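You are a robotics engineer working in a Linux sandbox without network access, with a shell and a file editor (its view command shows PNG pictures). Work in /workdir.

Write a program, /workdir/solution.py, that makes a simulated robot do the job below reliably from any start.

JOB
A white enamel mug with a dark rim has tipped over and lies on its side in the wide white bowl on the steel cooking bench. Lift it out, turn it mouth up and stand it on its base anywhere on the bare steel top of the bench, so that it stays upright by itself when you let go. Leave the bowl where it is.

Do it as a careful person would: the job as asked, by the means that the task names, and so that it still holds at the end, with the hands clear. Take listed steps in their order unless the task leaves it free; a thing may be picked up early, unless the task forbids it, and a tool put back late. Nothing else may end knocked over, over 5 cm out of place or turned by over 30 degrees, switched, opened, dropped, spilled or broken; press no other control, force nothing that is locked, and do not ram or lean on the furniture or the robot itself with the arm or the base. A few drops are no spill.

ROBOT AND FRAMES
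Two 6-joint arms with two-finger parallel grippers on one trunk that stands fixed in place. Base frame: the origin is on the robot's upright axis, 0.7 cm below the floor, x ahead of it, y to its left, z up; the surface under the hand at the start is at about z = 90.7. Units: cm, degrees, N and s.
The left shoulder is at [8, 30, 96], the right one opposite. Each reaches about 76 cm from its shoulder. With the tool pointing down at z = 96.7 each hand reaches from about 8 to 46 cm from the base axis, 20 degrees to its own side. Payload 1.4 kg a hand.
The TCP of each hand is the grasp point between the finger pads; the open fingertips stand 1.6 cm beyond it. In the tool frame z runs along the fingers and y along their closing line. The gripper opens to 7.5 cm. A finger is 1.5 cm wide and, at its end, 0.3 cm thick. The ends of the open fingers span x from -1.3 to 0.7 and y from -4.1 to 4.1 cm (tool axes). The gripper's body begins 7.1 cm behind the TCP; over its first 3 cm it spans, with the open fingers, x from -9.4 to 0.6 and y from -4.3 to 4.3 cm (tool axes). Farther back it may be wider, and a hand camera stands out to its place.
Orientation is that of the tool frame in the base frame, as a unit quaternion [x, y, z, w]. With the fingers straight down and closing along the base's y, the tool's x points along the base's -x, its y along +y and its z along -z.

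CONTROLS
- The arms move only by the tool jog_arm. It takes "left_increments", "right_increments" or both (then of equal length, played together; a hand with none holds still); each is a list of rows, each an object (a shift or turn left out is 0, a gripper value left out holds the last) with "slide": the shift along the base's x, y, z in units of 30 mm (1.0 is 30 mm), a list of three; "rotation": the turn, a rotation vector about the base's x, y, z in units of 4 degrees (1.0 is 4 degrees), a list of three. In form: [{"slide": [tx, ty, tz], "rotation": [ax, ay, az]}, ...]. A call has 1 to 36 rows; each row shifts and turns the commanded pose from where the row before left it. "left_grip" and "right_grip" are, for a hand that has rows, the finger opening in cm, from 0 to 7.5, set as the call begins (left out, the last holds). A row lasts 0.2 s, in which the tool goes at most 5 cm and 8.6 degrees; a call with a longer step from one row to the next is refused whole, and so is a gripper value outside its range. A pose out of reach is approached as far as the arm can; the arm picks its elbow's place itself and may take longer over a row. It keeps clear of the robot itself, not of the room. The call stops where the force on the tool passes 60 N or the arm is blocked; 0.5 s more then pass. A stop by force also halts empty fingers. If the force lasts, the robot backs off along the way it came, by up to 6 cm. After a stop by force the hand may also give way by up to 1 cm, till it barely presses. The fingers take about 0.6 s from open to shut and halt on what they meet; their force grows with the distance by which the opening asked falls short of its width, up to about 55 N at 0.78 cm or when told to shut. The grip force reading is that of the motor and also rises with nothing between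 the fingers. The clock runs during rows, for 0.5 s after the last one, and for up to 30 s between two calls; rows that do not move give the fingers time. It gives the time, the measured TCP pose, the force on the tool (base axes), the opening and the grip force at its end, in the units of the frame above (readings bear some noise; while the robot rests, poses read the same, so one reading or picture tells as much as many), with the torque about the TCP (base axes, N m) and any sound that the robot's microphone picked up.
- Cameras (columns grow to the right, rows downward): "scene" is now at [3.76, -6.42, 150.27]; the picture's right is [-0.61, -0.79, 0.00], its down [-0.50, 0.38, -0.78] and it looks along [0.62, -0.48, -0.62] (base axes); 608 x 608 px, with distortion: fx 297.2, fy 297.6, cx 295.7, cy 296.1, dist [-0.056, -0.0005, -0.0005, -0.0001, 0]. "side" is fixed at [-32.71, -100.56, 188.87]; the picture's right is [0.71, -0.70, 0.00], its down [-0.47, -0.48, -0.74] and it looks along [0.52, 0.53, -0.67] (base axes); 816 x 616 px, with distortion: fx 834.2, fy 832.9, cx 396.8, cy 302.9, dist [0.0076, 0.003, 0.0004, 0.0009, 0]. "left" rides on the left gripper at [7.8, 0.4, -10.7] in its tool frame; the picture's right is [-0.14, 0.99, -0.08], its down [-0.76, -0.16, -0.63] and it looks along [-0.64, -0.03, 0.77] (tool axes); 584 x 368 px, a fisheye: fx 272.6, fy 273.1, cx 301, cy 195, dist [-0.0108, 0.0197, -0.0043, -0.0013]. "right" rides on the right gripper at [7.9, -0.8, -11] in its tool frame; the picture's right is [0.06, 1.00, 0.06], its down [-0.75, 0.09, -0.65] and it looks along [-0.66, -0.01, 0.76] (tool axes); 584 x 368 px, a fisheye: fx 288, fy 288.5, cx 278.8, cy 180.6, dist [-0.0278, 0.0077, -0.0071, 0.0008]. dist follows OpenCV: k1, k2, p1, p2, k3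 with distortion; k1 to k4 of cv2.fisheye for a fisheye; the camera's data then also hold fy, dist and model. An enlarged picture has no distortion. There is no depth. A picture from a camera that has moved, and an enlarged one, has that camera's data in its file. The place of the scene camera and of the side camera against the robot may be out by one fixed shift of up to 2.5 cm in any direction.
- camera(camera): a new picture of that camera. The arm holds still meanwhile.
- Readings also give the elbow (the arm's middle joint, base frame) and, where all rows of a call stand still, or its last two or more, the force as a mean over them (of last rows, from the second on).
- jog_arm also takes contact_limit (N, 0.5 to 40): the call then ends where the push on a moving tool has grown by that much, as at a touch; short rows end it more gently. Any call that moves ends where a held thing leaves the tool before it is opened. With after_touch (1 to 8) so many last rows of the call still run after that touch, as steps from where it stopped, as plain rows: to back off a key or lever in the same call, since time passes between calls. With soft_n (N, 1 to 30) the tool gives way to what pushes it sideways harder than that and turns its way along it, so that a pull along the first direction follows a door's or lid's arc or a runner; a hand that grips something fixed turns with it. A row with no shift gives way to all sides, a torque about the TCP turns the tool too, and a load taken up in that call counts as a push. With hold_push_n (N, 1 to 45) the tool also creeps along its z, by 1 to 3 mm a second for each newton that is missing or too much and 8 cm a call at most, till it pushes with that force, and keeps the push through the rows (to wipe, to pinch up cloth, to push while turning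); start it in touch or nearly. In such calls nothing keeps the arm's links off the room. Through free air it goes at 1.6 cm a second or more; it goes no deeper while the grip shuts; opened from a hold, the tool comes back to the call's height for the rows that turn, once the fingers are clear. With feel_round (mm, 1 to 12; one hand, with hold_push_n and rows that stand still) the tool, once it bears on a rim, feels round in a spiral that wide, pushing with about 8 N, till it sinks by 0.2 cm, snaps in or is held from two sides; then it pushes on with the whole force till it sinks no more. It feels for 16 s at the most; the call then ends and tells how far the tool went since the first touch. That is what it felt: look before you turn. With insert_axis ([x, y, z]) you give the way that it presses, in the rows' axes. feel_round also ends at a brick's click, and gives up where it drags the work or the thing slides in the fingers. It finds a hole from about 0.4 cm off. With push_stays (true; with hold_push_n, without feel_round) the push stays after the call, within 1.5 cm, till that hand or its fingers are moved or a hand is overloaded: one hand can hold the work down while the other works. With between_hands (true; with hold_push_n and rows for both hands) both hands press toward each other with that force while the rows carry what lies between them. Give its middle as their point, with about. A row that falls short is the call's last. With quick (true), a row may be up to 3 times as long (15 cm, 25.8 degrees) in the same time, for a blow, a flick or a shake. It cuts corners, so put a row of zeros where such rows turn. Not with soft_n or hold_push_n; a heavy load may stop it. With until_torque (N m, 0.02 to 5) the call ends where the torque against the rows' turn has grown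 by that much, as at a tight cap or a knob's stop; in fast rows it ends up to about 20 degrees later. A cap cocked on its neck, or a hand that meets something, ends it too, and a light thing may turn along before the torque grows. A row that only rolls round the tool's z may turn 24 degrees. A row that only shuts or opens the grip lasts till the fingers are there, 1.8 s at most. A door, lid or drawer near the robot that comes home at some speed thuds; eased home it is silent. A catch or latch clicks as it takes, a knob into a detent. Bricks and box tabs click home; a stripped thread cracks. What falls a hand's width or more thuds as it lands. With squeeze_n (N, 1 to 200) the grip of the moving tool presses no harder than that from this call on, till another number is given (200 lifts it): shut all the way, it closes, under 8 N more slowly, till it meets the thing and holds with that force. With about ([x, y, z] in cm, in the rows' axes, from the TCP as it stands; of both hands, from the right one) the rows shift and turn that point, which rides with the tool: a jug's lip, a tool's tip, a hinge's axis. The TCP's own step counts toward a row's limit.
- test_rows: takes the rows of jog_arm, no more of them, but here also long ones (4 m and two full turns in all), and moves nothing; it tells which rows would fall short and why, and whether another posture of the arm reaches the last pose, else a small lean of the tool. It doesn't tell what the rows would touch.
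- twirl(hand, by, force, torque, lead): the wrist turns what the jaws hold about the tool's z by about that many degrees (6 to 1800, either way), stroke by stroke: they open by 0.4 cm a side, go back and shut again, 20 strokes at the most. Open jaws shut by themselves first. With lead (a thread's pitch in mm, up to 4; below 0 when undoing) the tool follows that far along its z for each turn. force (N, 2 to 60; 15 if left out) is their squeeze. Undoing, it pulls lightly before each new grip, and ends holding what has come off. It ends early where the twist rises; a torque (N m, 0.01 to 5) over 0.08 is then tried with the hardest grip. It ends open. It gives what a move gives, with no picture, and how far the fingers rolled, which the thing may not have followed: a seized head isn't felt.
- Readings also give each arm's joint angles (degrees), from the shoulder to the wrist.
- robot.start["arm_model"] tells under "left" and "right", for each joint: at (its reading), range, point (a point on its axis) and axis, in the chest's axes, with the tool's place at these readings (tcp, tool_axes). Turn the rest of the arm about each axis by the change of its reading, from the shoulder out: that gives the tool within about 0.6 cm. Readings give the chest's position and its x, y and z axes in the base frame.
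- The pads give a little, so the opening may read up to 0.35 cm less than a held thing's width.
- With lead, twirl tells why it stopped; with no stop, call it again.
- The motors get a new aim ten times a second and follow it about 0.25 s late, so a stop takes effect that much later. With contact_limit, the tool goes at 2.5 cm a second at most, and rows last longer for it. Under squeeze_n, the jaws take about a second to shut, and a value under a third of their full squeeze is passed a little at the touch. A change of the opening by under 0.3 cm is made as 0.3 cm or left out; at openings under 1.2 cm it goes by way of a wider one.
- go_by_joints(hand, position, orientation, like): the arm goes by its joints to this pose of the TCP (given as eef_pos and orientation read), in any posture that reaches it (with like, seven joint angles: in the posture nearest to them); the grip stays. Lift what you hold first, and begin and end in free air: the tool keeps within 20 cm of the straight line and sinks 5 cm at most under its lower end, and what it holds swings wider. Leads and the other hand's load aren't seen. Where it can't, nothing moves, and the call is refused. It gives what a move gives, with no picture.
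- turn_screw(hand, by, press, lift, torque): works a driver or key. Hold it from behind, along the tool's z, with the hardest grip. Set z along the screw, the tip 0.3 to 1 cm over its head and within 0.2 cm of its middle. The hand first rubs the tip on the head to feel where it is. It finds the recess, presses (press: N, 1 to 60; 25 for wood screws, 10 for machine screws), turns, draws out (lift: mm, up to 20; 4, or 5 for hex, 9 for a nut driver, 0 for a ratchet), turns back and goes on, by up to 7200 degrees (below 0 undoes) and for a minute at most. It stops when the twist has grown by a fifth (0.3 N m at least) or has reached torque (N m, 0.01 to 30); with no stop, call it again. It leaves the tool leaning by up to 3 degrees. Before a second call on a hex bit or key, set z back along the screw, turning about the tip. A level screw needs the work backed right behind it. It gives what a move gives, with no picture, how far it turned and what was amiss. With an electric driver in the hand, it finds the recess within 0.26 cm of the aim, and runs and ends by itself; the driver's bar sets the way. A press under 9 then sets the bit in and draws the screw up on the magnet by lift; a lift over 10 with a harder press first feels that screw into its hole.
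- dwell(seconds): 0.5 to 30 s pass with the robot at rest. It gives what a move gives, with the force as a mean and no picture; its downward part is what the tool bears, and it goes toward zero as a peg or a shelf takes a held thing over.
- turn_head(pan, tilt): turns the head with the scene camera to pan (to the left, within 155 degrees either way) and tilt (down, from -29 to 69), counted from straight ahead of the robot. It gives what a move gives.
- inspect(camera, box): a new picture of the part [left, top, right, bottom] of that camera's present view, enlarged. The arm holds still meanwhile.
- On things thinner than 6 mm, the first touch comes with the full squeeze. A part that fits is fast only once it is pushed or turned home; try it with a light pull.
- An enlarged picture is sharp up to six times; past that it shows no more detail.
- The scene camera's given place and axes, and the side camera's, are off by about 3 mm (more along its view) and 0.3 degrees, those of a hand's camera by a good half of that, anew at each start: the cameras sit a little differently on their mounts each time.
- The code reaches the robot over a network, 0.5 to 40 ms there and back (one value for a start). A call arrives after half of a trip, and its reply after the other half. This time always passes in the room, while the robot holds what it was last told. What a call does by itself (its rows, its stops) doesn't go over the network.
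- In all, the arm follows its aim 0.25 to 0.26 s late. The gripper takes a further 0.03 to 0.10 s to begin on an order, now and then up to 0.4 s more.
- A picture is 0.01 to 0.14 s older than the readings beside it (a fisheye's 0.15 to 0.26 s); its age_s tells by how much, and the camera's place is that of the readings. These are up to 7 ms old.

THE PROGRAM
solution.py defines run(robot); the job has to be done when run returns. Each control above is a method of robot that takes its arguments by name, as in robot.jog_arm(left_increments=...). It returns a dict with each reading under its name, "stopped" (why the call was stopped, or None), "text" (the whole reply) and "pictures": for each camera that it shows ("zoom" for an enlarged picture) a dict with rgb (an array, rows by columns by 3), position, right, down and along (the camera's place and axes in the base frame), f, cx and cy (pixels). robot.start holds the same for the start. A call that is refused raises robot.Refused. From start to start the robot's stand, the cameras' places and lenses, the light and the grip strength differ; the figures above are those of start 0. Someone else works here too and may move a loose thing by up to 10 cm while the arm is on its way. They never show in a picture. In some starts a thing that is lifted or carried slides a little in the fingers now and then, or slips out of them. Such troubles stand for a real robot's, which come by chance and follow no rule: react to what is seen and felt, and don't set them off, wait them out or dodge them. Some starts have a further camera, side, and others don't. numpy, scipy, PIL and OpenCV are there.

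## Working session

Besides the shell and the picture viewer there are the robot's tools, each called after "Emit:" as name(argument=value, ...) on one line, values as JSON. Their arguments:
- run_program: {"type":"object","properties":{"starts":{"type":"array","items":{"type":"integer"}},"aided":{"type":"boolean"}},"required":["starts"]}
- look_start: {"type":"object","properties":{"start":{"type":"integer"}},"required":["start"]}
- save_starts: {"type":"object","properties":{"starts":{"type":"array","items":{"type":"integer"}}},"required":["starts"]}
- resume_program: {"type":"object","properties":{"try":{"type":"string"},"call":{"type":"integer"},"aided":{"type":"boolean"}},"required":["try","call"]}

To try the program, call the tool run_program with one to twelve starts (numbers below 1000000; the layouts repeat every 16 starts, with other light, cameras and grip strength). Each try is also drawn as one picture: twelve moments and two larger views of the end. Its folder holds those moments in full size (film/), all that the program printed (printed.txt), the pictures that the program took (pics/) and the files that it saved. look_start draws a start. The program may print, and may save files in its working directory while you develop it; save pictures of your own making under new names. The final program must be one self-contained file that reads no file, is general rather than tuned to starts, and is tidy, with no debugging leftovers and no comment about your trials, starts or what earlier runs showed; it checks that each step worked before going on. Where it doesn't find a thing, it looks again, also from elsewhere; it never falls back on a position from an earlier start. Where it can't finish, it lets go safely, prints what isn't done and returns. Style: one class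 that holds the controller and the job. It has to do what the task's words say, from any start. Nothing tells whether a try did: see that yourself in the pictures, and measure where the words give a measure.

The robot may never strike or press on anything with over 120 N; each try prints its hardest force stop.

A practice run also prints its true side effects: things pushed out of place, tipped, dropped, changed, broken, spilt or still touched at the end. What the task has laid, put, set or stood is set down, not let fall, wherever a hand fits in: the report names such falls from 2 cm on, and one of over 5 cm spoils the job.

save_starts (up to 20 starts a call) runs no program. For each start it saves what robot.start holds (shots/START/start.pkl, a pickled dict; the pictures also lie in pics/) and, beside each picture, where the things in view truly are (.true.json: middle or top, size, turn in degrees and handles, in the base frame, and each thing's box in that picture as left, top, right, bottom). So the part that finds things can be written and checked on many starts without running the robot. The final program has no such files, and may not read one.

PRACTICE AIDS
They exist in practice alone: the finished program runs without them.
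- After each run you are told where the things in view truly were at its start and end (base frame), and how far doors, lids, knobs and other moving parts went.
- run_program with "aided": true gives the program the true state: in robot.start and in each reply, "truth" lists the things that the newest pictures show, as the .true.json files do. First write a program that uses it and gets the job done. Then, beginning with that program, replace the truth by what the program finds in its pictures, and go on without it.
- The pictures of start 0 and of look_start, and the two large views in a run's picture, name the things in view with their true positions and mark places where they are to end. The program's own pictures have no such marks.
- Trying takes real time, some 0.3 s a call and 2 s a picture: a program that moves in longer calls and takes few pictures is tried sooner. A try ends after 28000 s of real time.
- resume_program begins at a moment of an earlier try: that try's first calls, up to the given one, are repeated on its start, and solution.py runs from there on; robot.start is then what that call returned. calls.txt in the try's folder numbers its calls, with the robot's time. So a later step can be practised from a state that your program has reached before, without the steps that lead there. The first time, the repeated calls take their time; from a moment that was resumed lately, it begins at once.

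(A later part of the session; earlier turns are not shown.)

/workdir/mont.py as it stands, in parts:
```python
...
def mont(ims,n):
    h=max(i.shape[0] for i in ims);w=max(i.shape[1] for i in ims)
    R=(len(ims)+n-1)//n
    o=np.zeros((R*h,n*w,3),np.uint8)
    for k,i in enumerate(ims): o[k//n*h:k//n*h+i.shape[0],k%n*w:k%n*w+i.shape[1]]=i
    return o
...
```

View /workdir/tmp/sceneA.png

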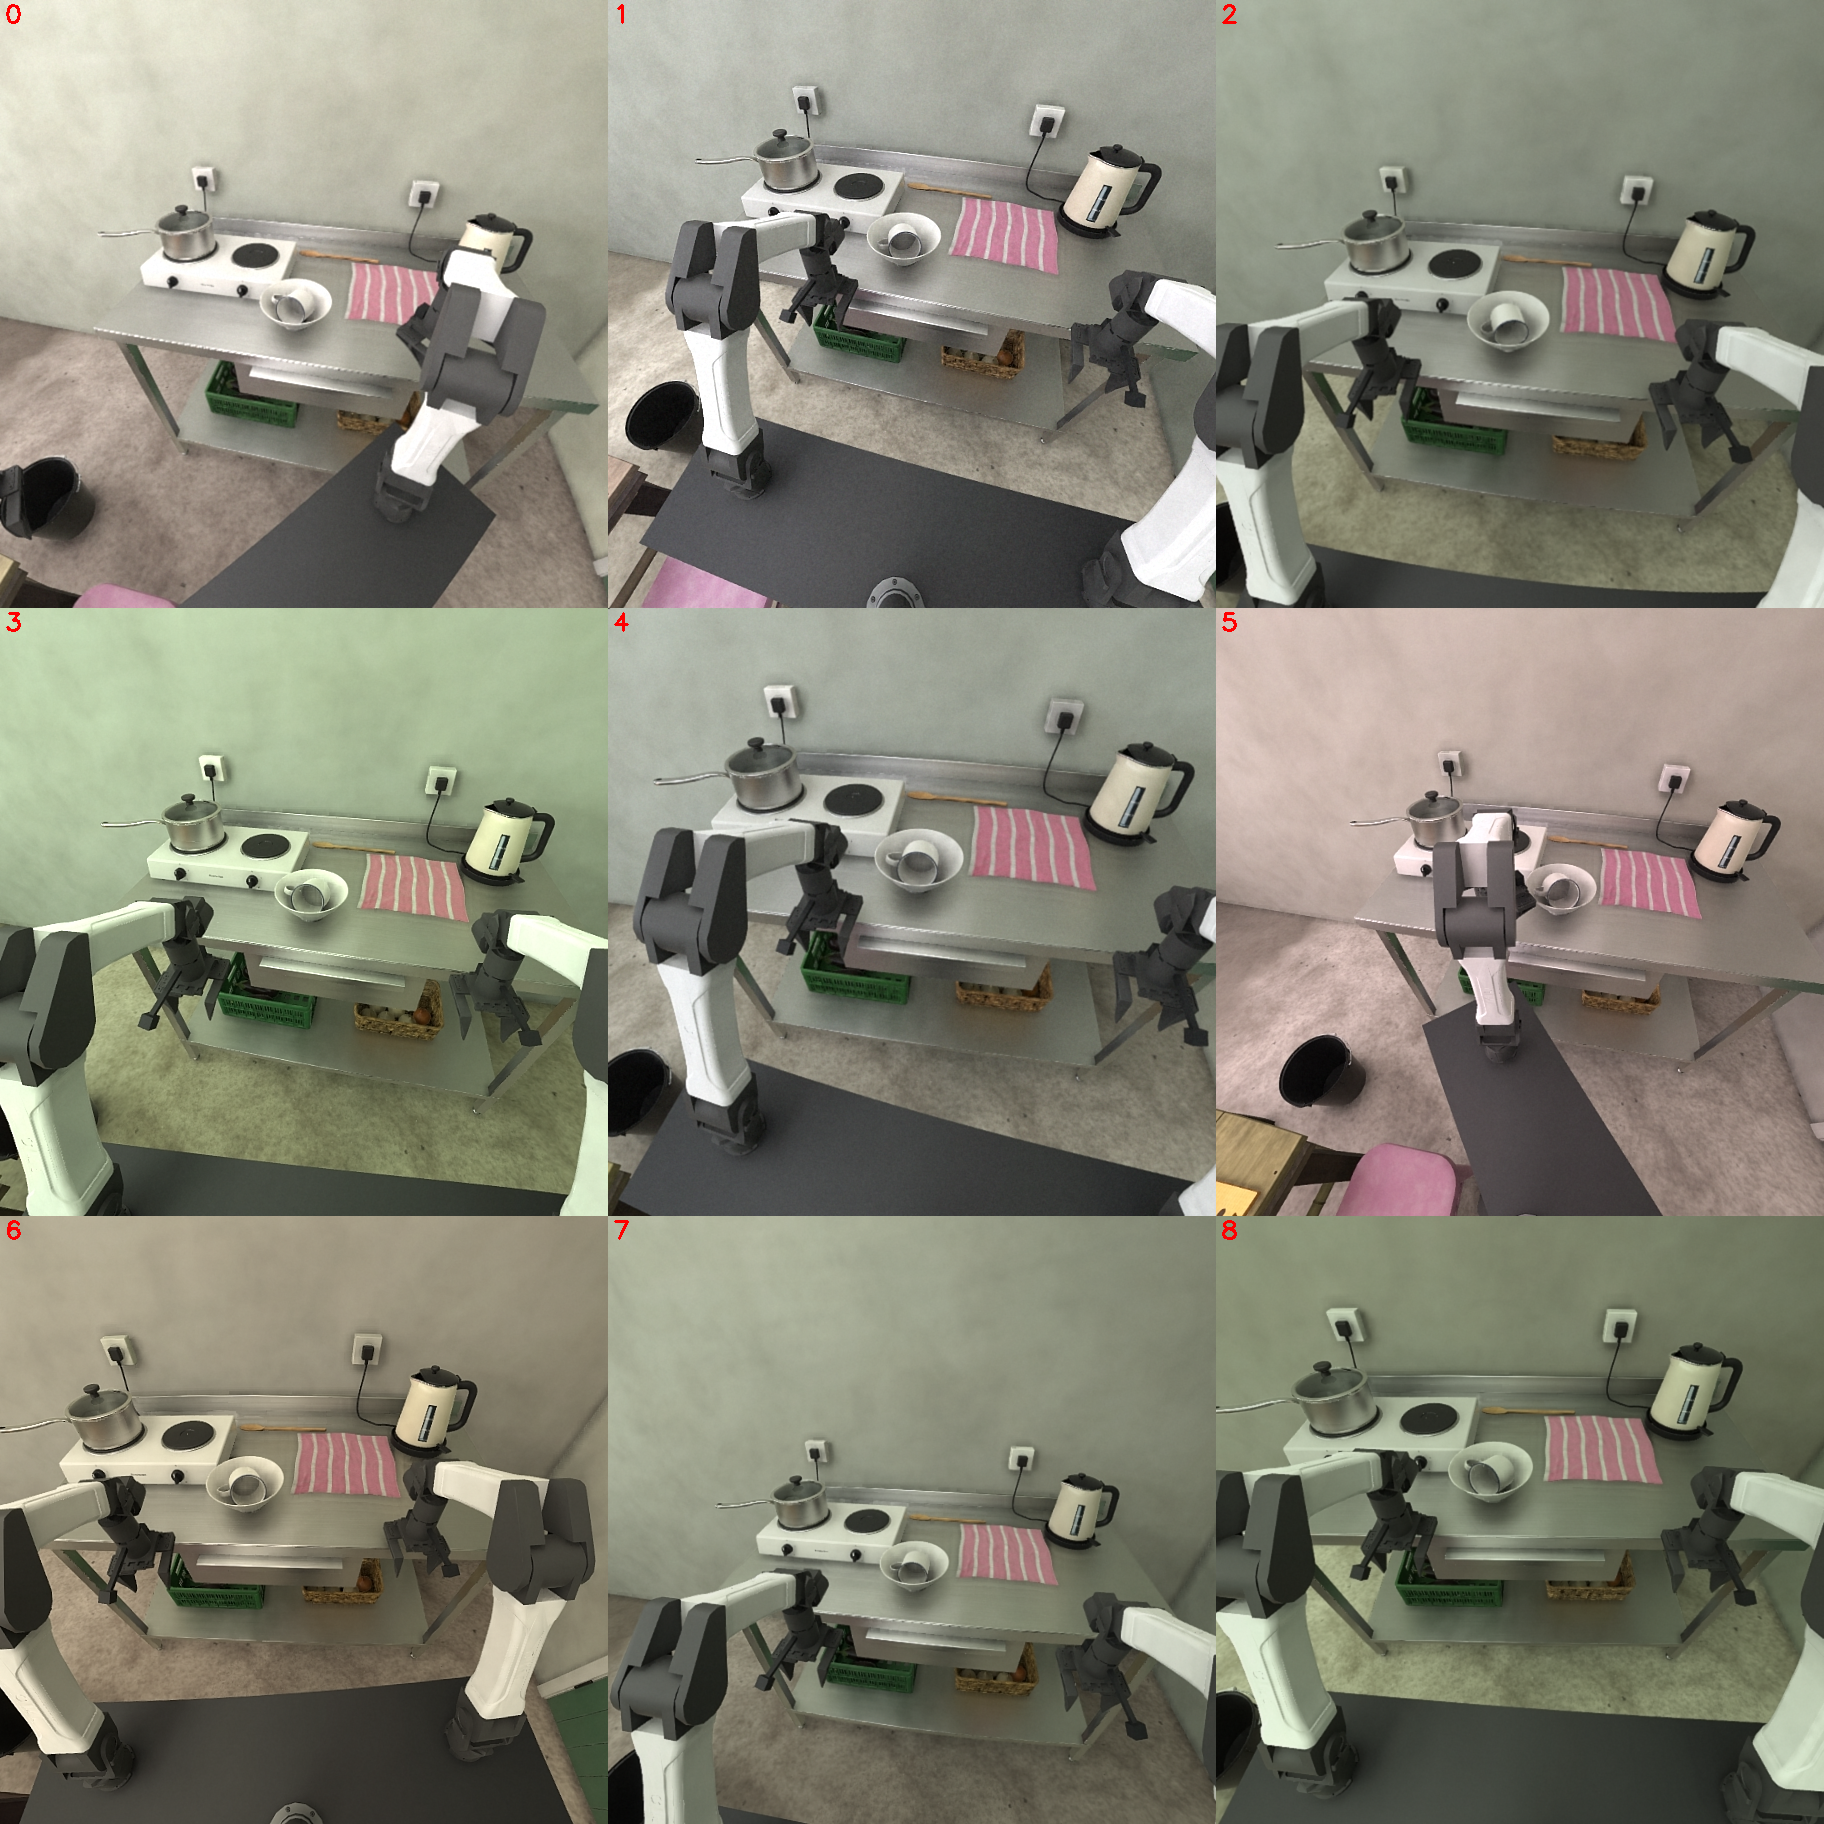

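View /workdir/tmp/side.png

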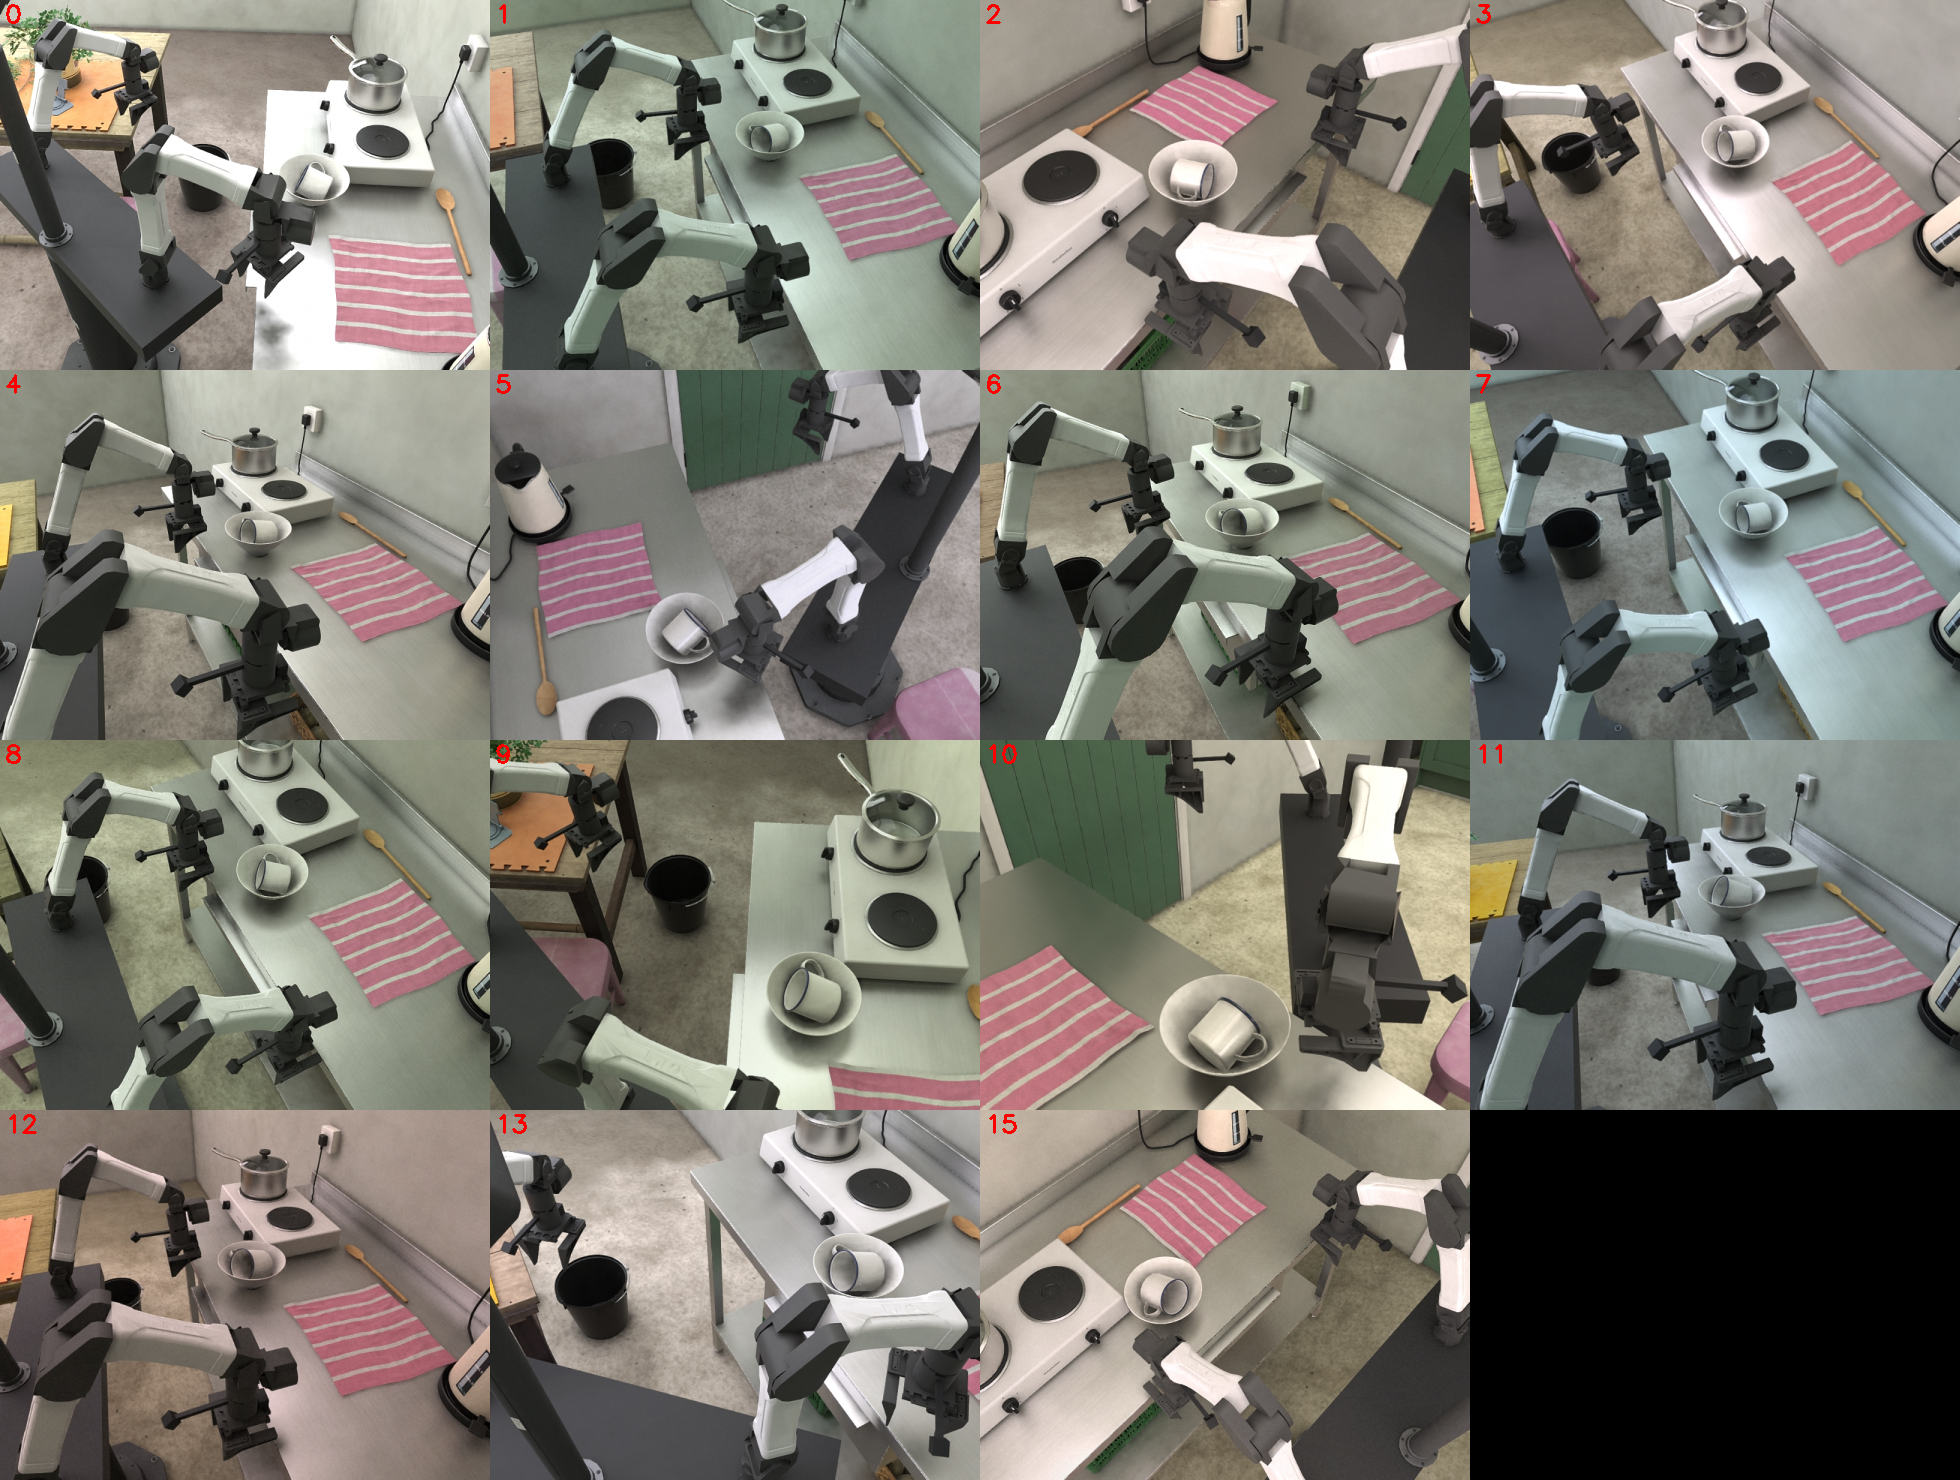

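View /workdir/tmp/crop_scene.png

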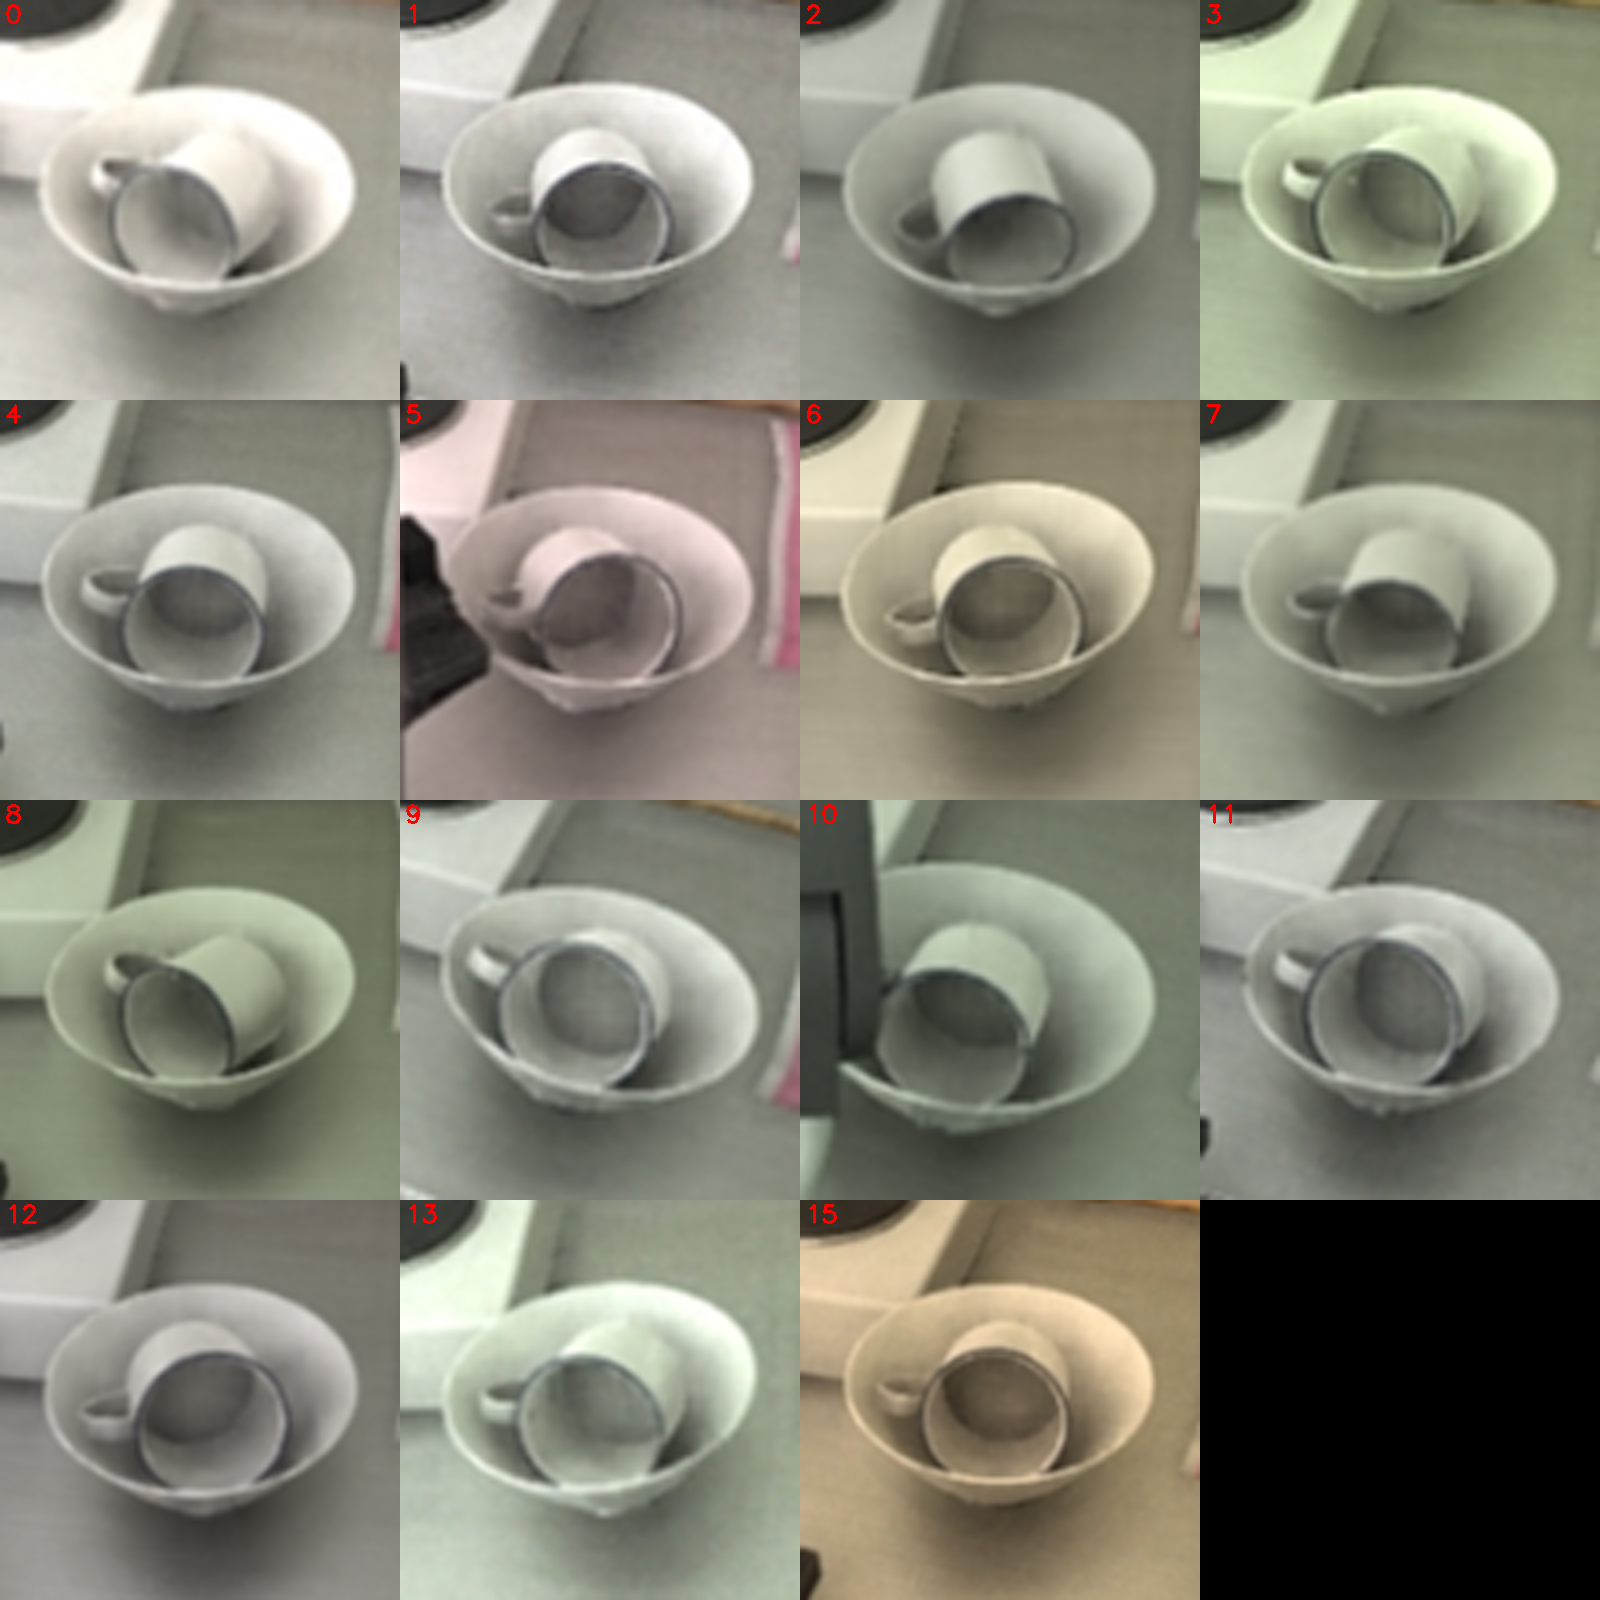

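View /workdir/tmp/crop_side.png

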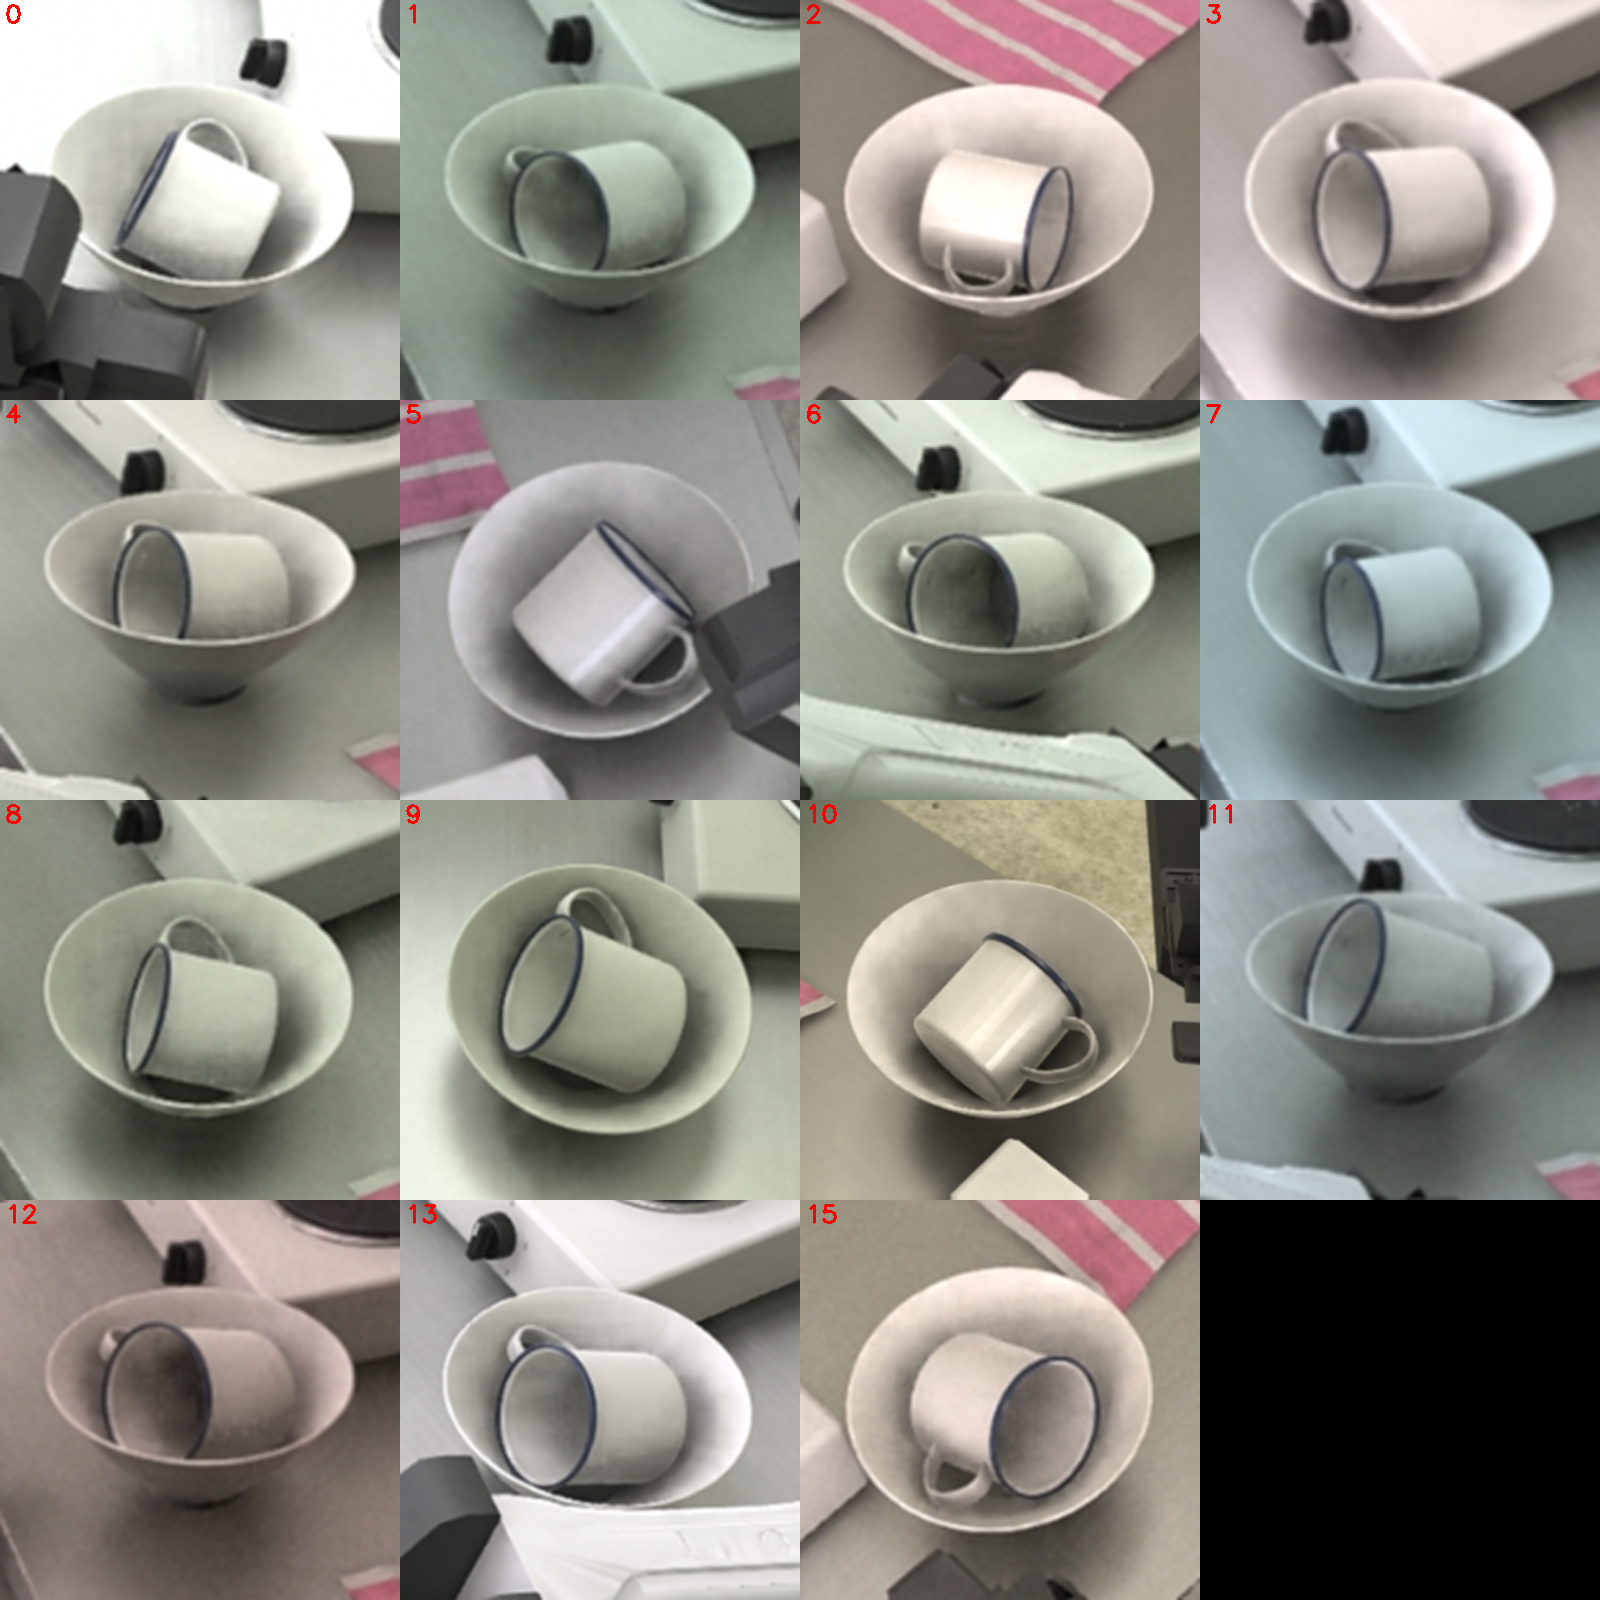

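```bash
cd /workdir && cat > util.py <<'E'
import pickle,json,cv2,numpy as np,glob,os
from mont import mont
def project(p,X):
    d=np.asarray(X,float)-p['position']
    x,y,z=d@np.asarray(p['right']),d@np.asarray(p['down']),d@np.asarray(p['along'])
    k=p.get('dist');m=p.get('model')
    if m=='fisheye':
        r=np.hypot(x,y)+1e-9;t=np.arctan2(r,z);t=t*(1+k[0]*t**2+k[1]*t**4+k[2]*t**6+k[3]*t**8);u,v=x/r*t,y/r*t
    else:
        u,v=x/z,y/z
        if k is not None:
            r2=u*u+v*v;g=1+k[0]*r2+k[1]*r2**2+k[4]*r2**3
            u,v=u*g+2*k[2]*u*v+k[3]*(r2+2*u*u),v*g+k[2]*(r2+2*v*v)+2*k[3]*u*v
    return np.stack([p['cx']+p['f']*u,p['cy']+p.get('fy',p['f'])*v],-1)
def lab(im,t):
    im=np.ascontiguousarray(im[...,::-1]);cv2.putText(im,str(t),(5,22),0,0.7,(0,0,255),2);return im
def truth(i):
    return {o['name']:o for o in json.load(open(f'shots/{i}/pics/000_scene.true.json'))['things']}
def start(i): return pickle.load(open(f'shots/{i}/start.pkl','rb'))
E
python3 - <<'E'
from util import *
L=[]
for i in range(16):
    if i==14: continue
    s=start(i);t=truth(i);p=s['pictures']['scene']
    b=t['cooking bench top'];a=np.radians(b['yaw']);ex=np.array([np.cos(a),np.sin(a),0]);ey=np.array([-np.sin(a),np.cos(a),0]);o=np.array(b['top'])
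    f=lambda X:np.round([(np.array(X)-o)@ex,(np.array(X)-o)@ey+31.3],1).tolist()
    print(i,b['yaw'],b['size'],o[2],'bowl',f(t['noodle bowl']['centre']),'cloth',f(t['dish cloth']['centre']),'L',f([6,30,0]),'R',f([6,-30,0]),'cam',p['position'],p['f'])
    u,v=np.meshgrid(np.arange(-70,70,.25),np.arange(35,-45,-.25))
    X=o+u[...,None]*ex+v[...,None]*ey
    q=project(p,X).astype(np.float32)
    im=lab(cv2.remap(p['rgb'],q[...,0],q[...,1],cv2.INTER_LINEAR),i)
    cv2.rectangle(im,(int((70-64.5)*4),int((35-31.3)*4)),(int((70+64.5)*4),int((35+31.3)*4)),(0,255,0),1)
    L.append(im)
cv2.imwrite('tmp/top.png',mont(L,3))
E
```

```text
0 -139.0 [129.0, 62.6] 90.7 bowl [-8.9, 13.0] cloth [20.1, 32.6] L [-21.9, -71.0] R [17.5, -25.7] cam [  3.76  -6.42 150.27] 297.2Traceback (most recent call last):
  File "<stdin>", line 8, in <module>
KeyError: 'dish cloth'
```

View /workdir/tmp/top.png

```text
The path /workdir/tmp/top.png does not exist. Please provide a valid path.
```

```bash
cd /workdir && python3 - <<'E'
from util import *
L=[]
for i in range(16):
    if i==14: continue
    s=start(i);t=truth(i);p=s['pictures']['scene']
    if 'cooking bench top' not in t: print(i,list(t));continue
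    b=t['cooking bench top'];a=np.radians(b['yaw']);ex=np.array([np.cos(a),np.sin(a),0]);ey=np.array([-np.sin(a),np.cos(a),0]);o=np.array(b['top'])
    f=lambda X:np.round([(np.array(X)-o)@ex,(np.array(X)-o)@ey+31.3],1).tolist()
    print(i,b['yaw'],b['size'],o[2],'bowl',f(t['noodle bowl']['centre']),'cloth',f(t['dish cloth']['centre']) if 'dish cloth' in t else None,'L',f([6,30,0]),'R',f([6,-30,0]),'cam',p['position'],p['f'])
    u,v=np.meshgrid(np.arange(-70,70,.25),np.arange(35,-45,-.25))
    X=o+u[...,None]*ex+v[...,None]*ey
    q=project(p,X).astype(np.float32)
    im=lab(cv2.remap(p['rgb'],q[...,0],q[...,1],cv2.INTER_LINEAR),i)
    cv2.rectangle(im,(int((70-64.5)*4),int((35-31.3)*4)),(int((70+64.5)*4),int((35+31.3)*4)),(0,255,0),1)
    L.append(im)
cv2.imwrite('tmp/top.png',mont(L,3))
E
```

```text
0 -139.0 [129.0, 62.6] 90.7 bowl [-8.9, 13.0] cloth [20.1, 32.6] L [-21.9, -71.0] R [17.5, -25.7] cam [  3.76  -6.42 150.27] 297.2
1 -89.0 [129.0, 62.6] 90.0 bowl [-7.1, 13.0] cloth None L [-21.1, -45.7] R [38.8, -46.8] cam [  4.33   2.33 148.2 ] 306.4
2 -92.0 [129.0, 62.6] 90.4 bowl [-8.0, 12.2] cloth [20.1, 32.6] L [-28.7, -44.2] R [31.3, -42.2] cam [  6.07   1.16 150.66] 325.8
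3 -96.0 [129.0, 62.6] 90.7 bowl [-7.5, 12.7] cloth None L [-22.9, -54.2] R [36.8, -47.9] cam [  5.8    0.95 150.06] 321.4
4 -83.0 [129.0, 62.6] 89.1 bowl [-6.9, 12.9] cloth None L [-27.2, -41.3] R [32.4, -48.6] cam [  4.39   2.44 148.31] 358.8
5 -40.0 [129.0, 62.6] 90.8 bowl [-6.8, 14.1] cloth None L [-14.4, -25.6] R [24.2, -71.6] cam [  0.17   8.41 148.79] 282.0
6 -96.0 [129.0, 62.6] 90.7 bowl [-6.2, 12.9] cloth [20.1, 32.6] L [-21.7, -45.2] R [37.9, -38.9] cam [  4.65  -0.63 148.26] 302.9
7 -91.0 [129.0, 62.6] 90.8 bowl [-7.2, 13.1] cloth None L [-25.8, -52.2] R [34.1, -51.1] cam [  6.39   1.27 151.48] 298.8
8 -87.0 [129.0, 62.6] 90.6 bowl [-7.9, 12.9] cloth None L [-27.5, -41.8] R [32.5, -44.9] cam [  4.92   0.61 148.61] 330.9
9 -137.0 [129.0, 62.6] 90.4 bowl [-6.7, 13.4] cloth [20.0, 32.6] L [-24.0, -68.5] R [16.9, -24.6] cam [  5.24  -3.23 149.92] 241.4
10 -39.0 [129.0, 62.6] 89.1 bowl [-8.0, 13.6] cloth None L [-6.7, -23.7] R [31.1, -70.3] cam [ -1.33  10.3  150.84] 343.7
11 -90.0 [129.0, 62.6] 89.1 bowl [-7.9, 12.9] cloth None L [-21.3, -43.3] R [38.7, -43.3] cam [  4.72   3.75 149.37] 283.0
12 -87.0 [129.0, 62.6] 91.0 bowl [-8.2, 12.7] cloth [20.1, 32.4] L [-29.3, -40.4] R [30.6, -43.5] cam [  5.8    1.67 150.25] 318.6
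13 -136.0 [129.0, 62.6] 89.3 bowl [-8.0, 13.3] cloth [20.1, 32.5] L [-24.5, -67.9] R [17.2, -24.8] cam [  1.46  -6.48 147.77] 283.1
15 -89.0 [129.0, 62.6] 90.9 bowl [-7.5, 14.2] cloth None L [-22.2, -41.9] R [37.8, -43.0] cam [  4.97   2.72 149.22] 351.5
```

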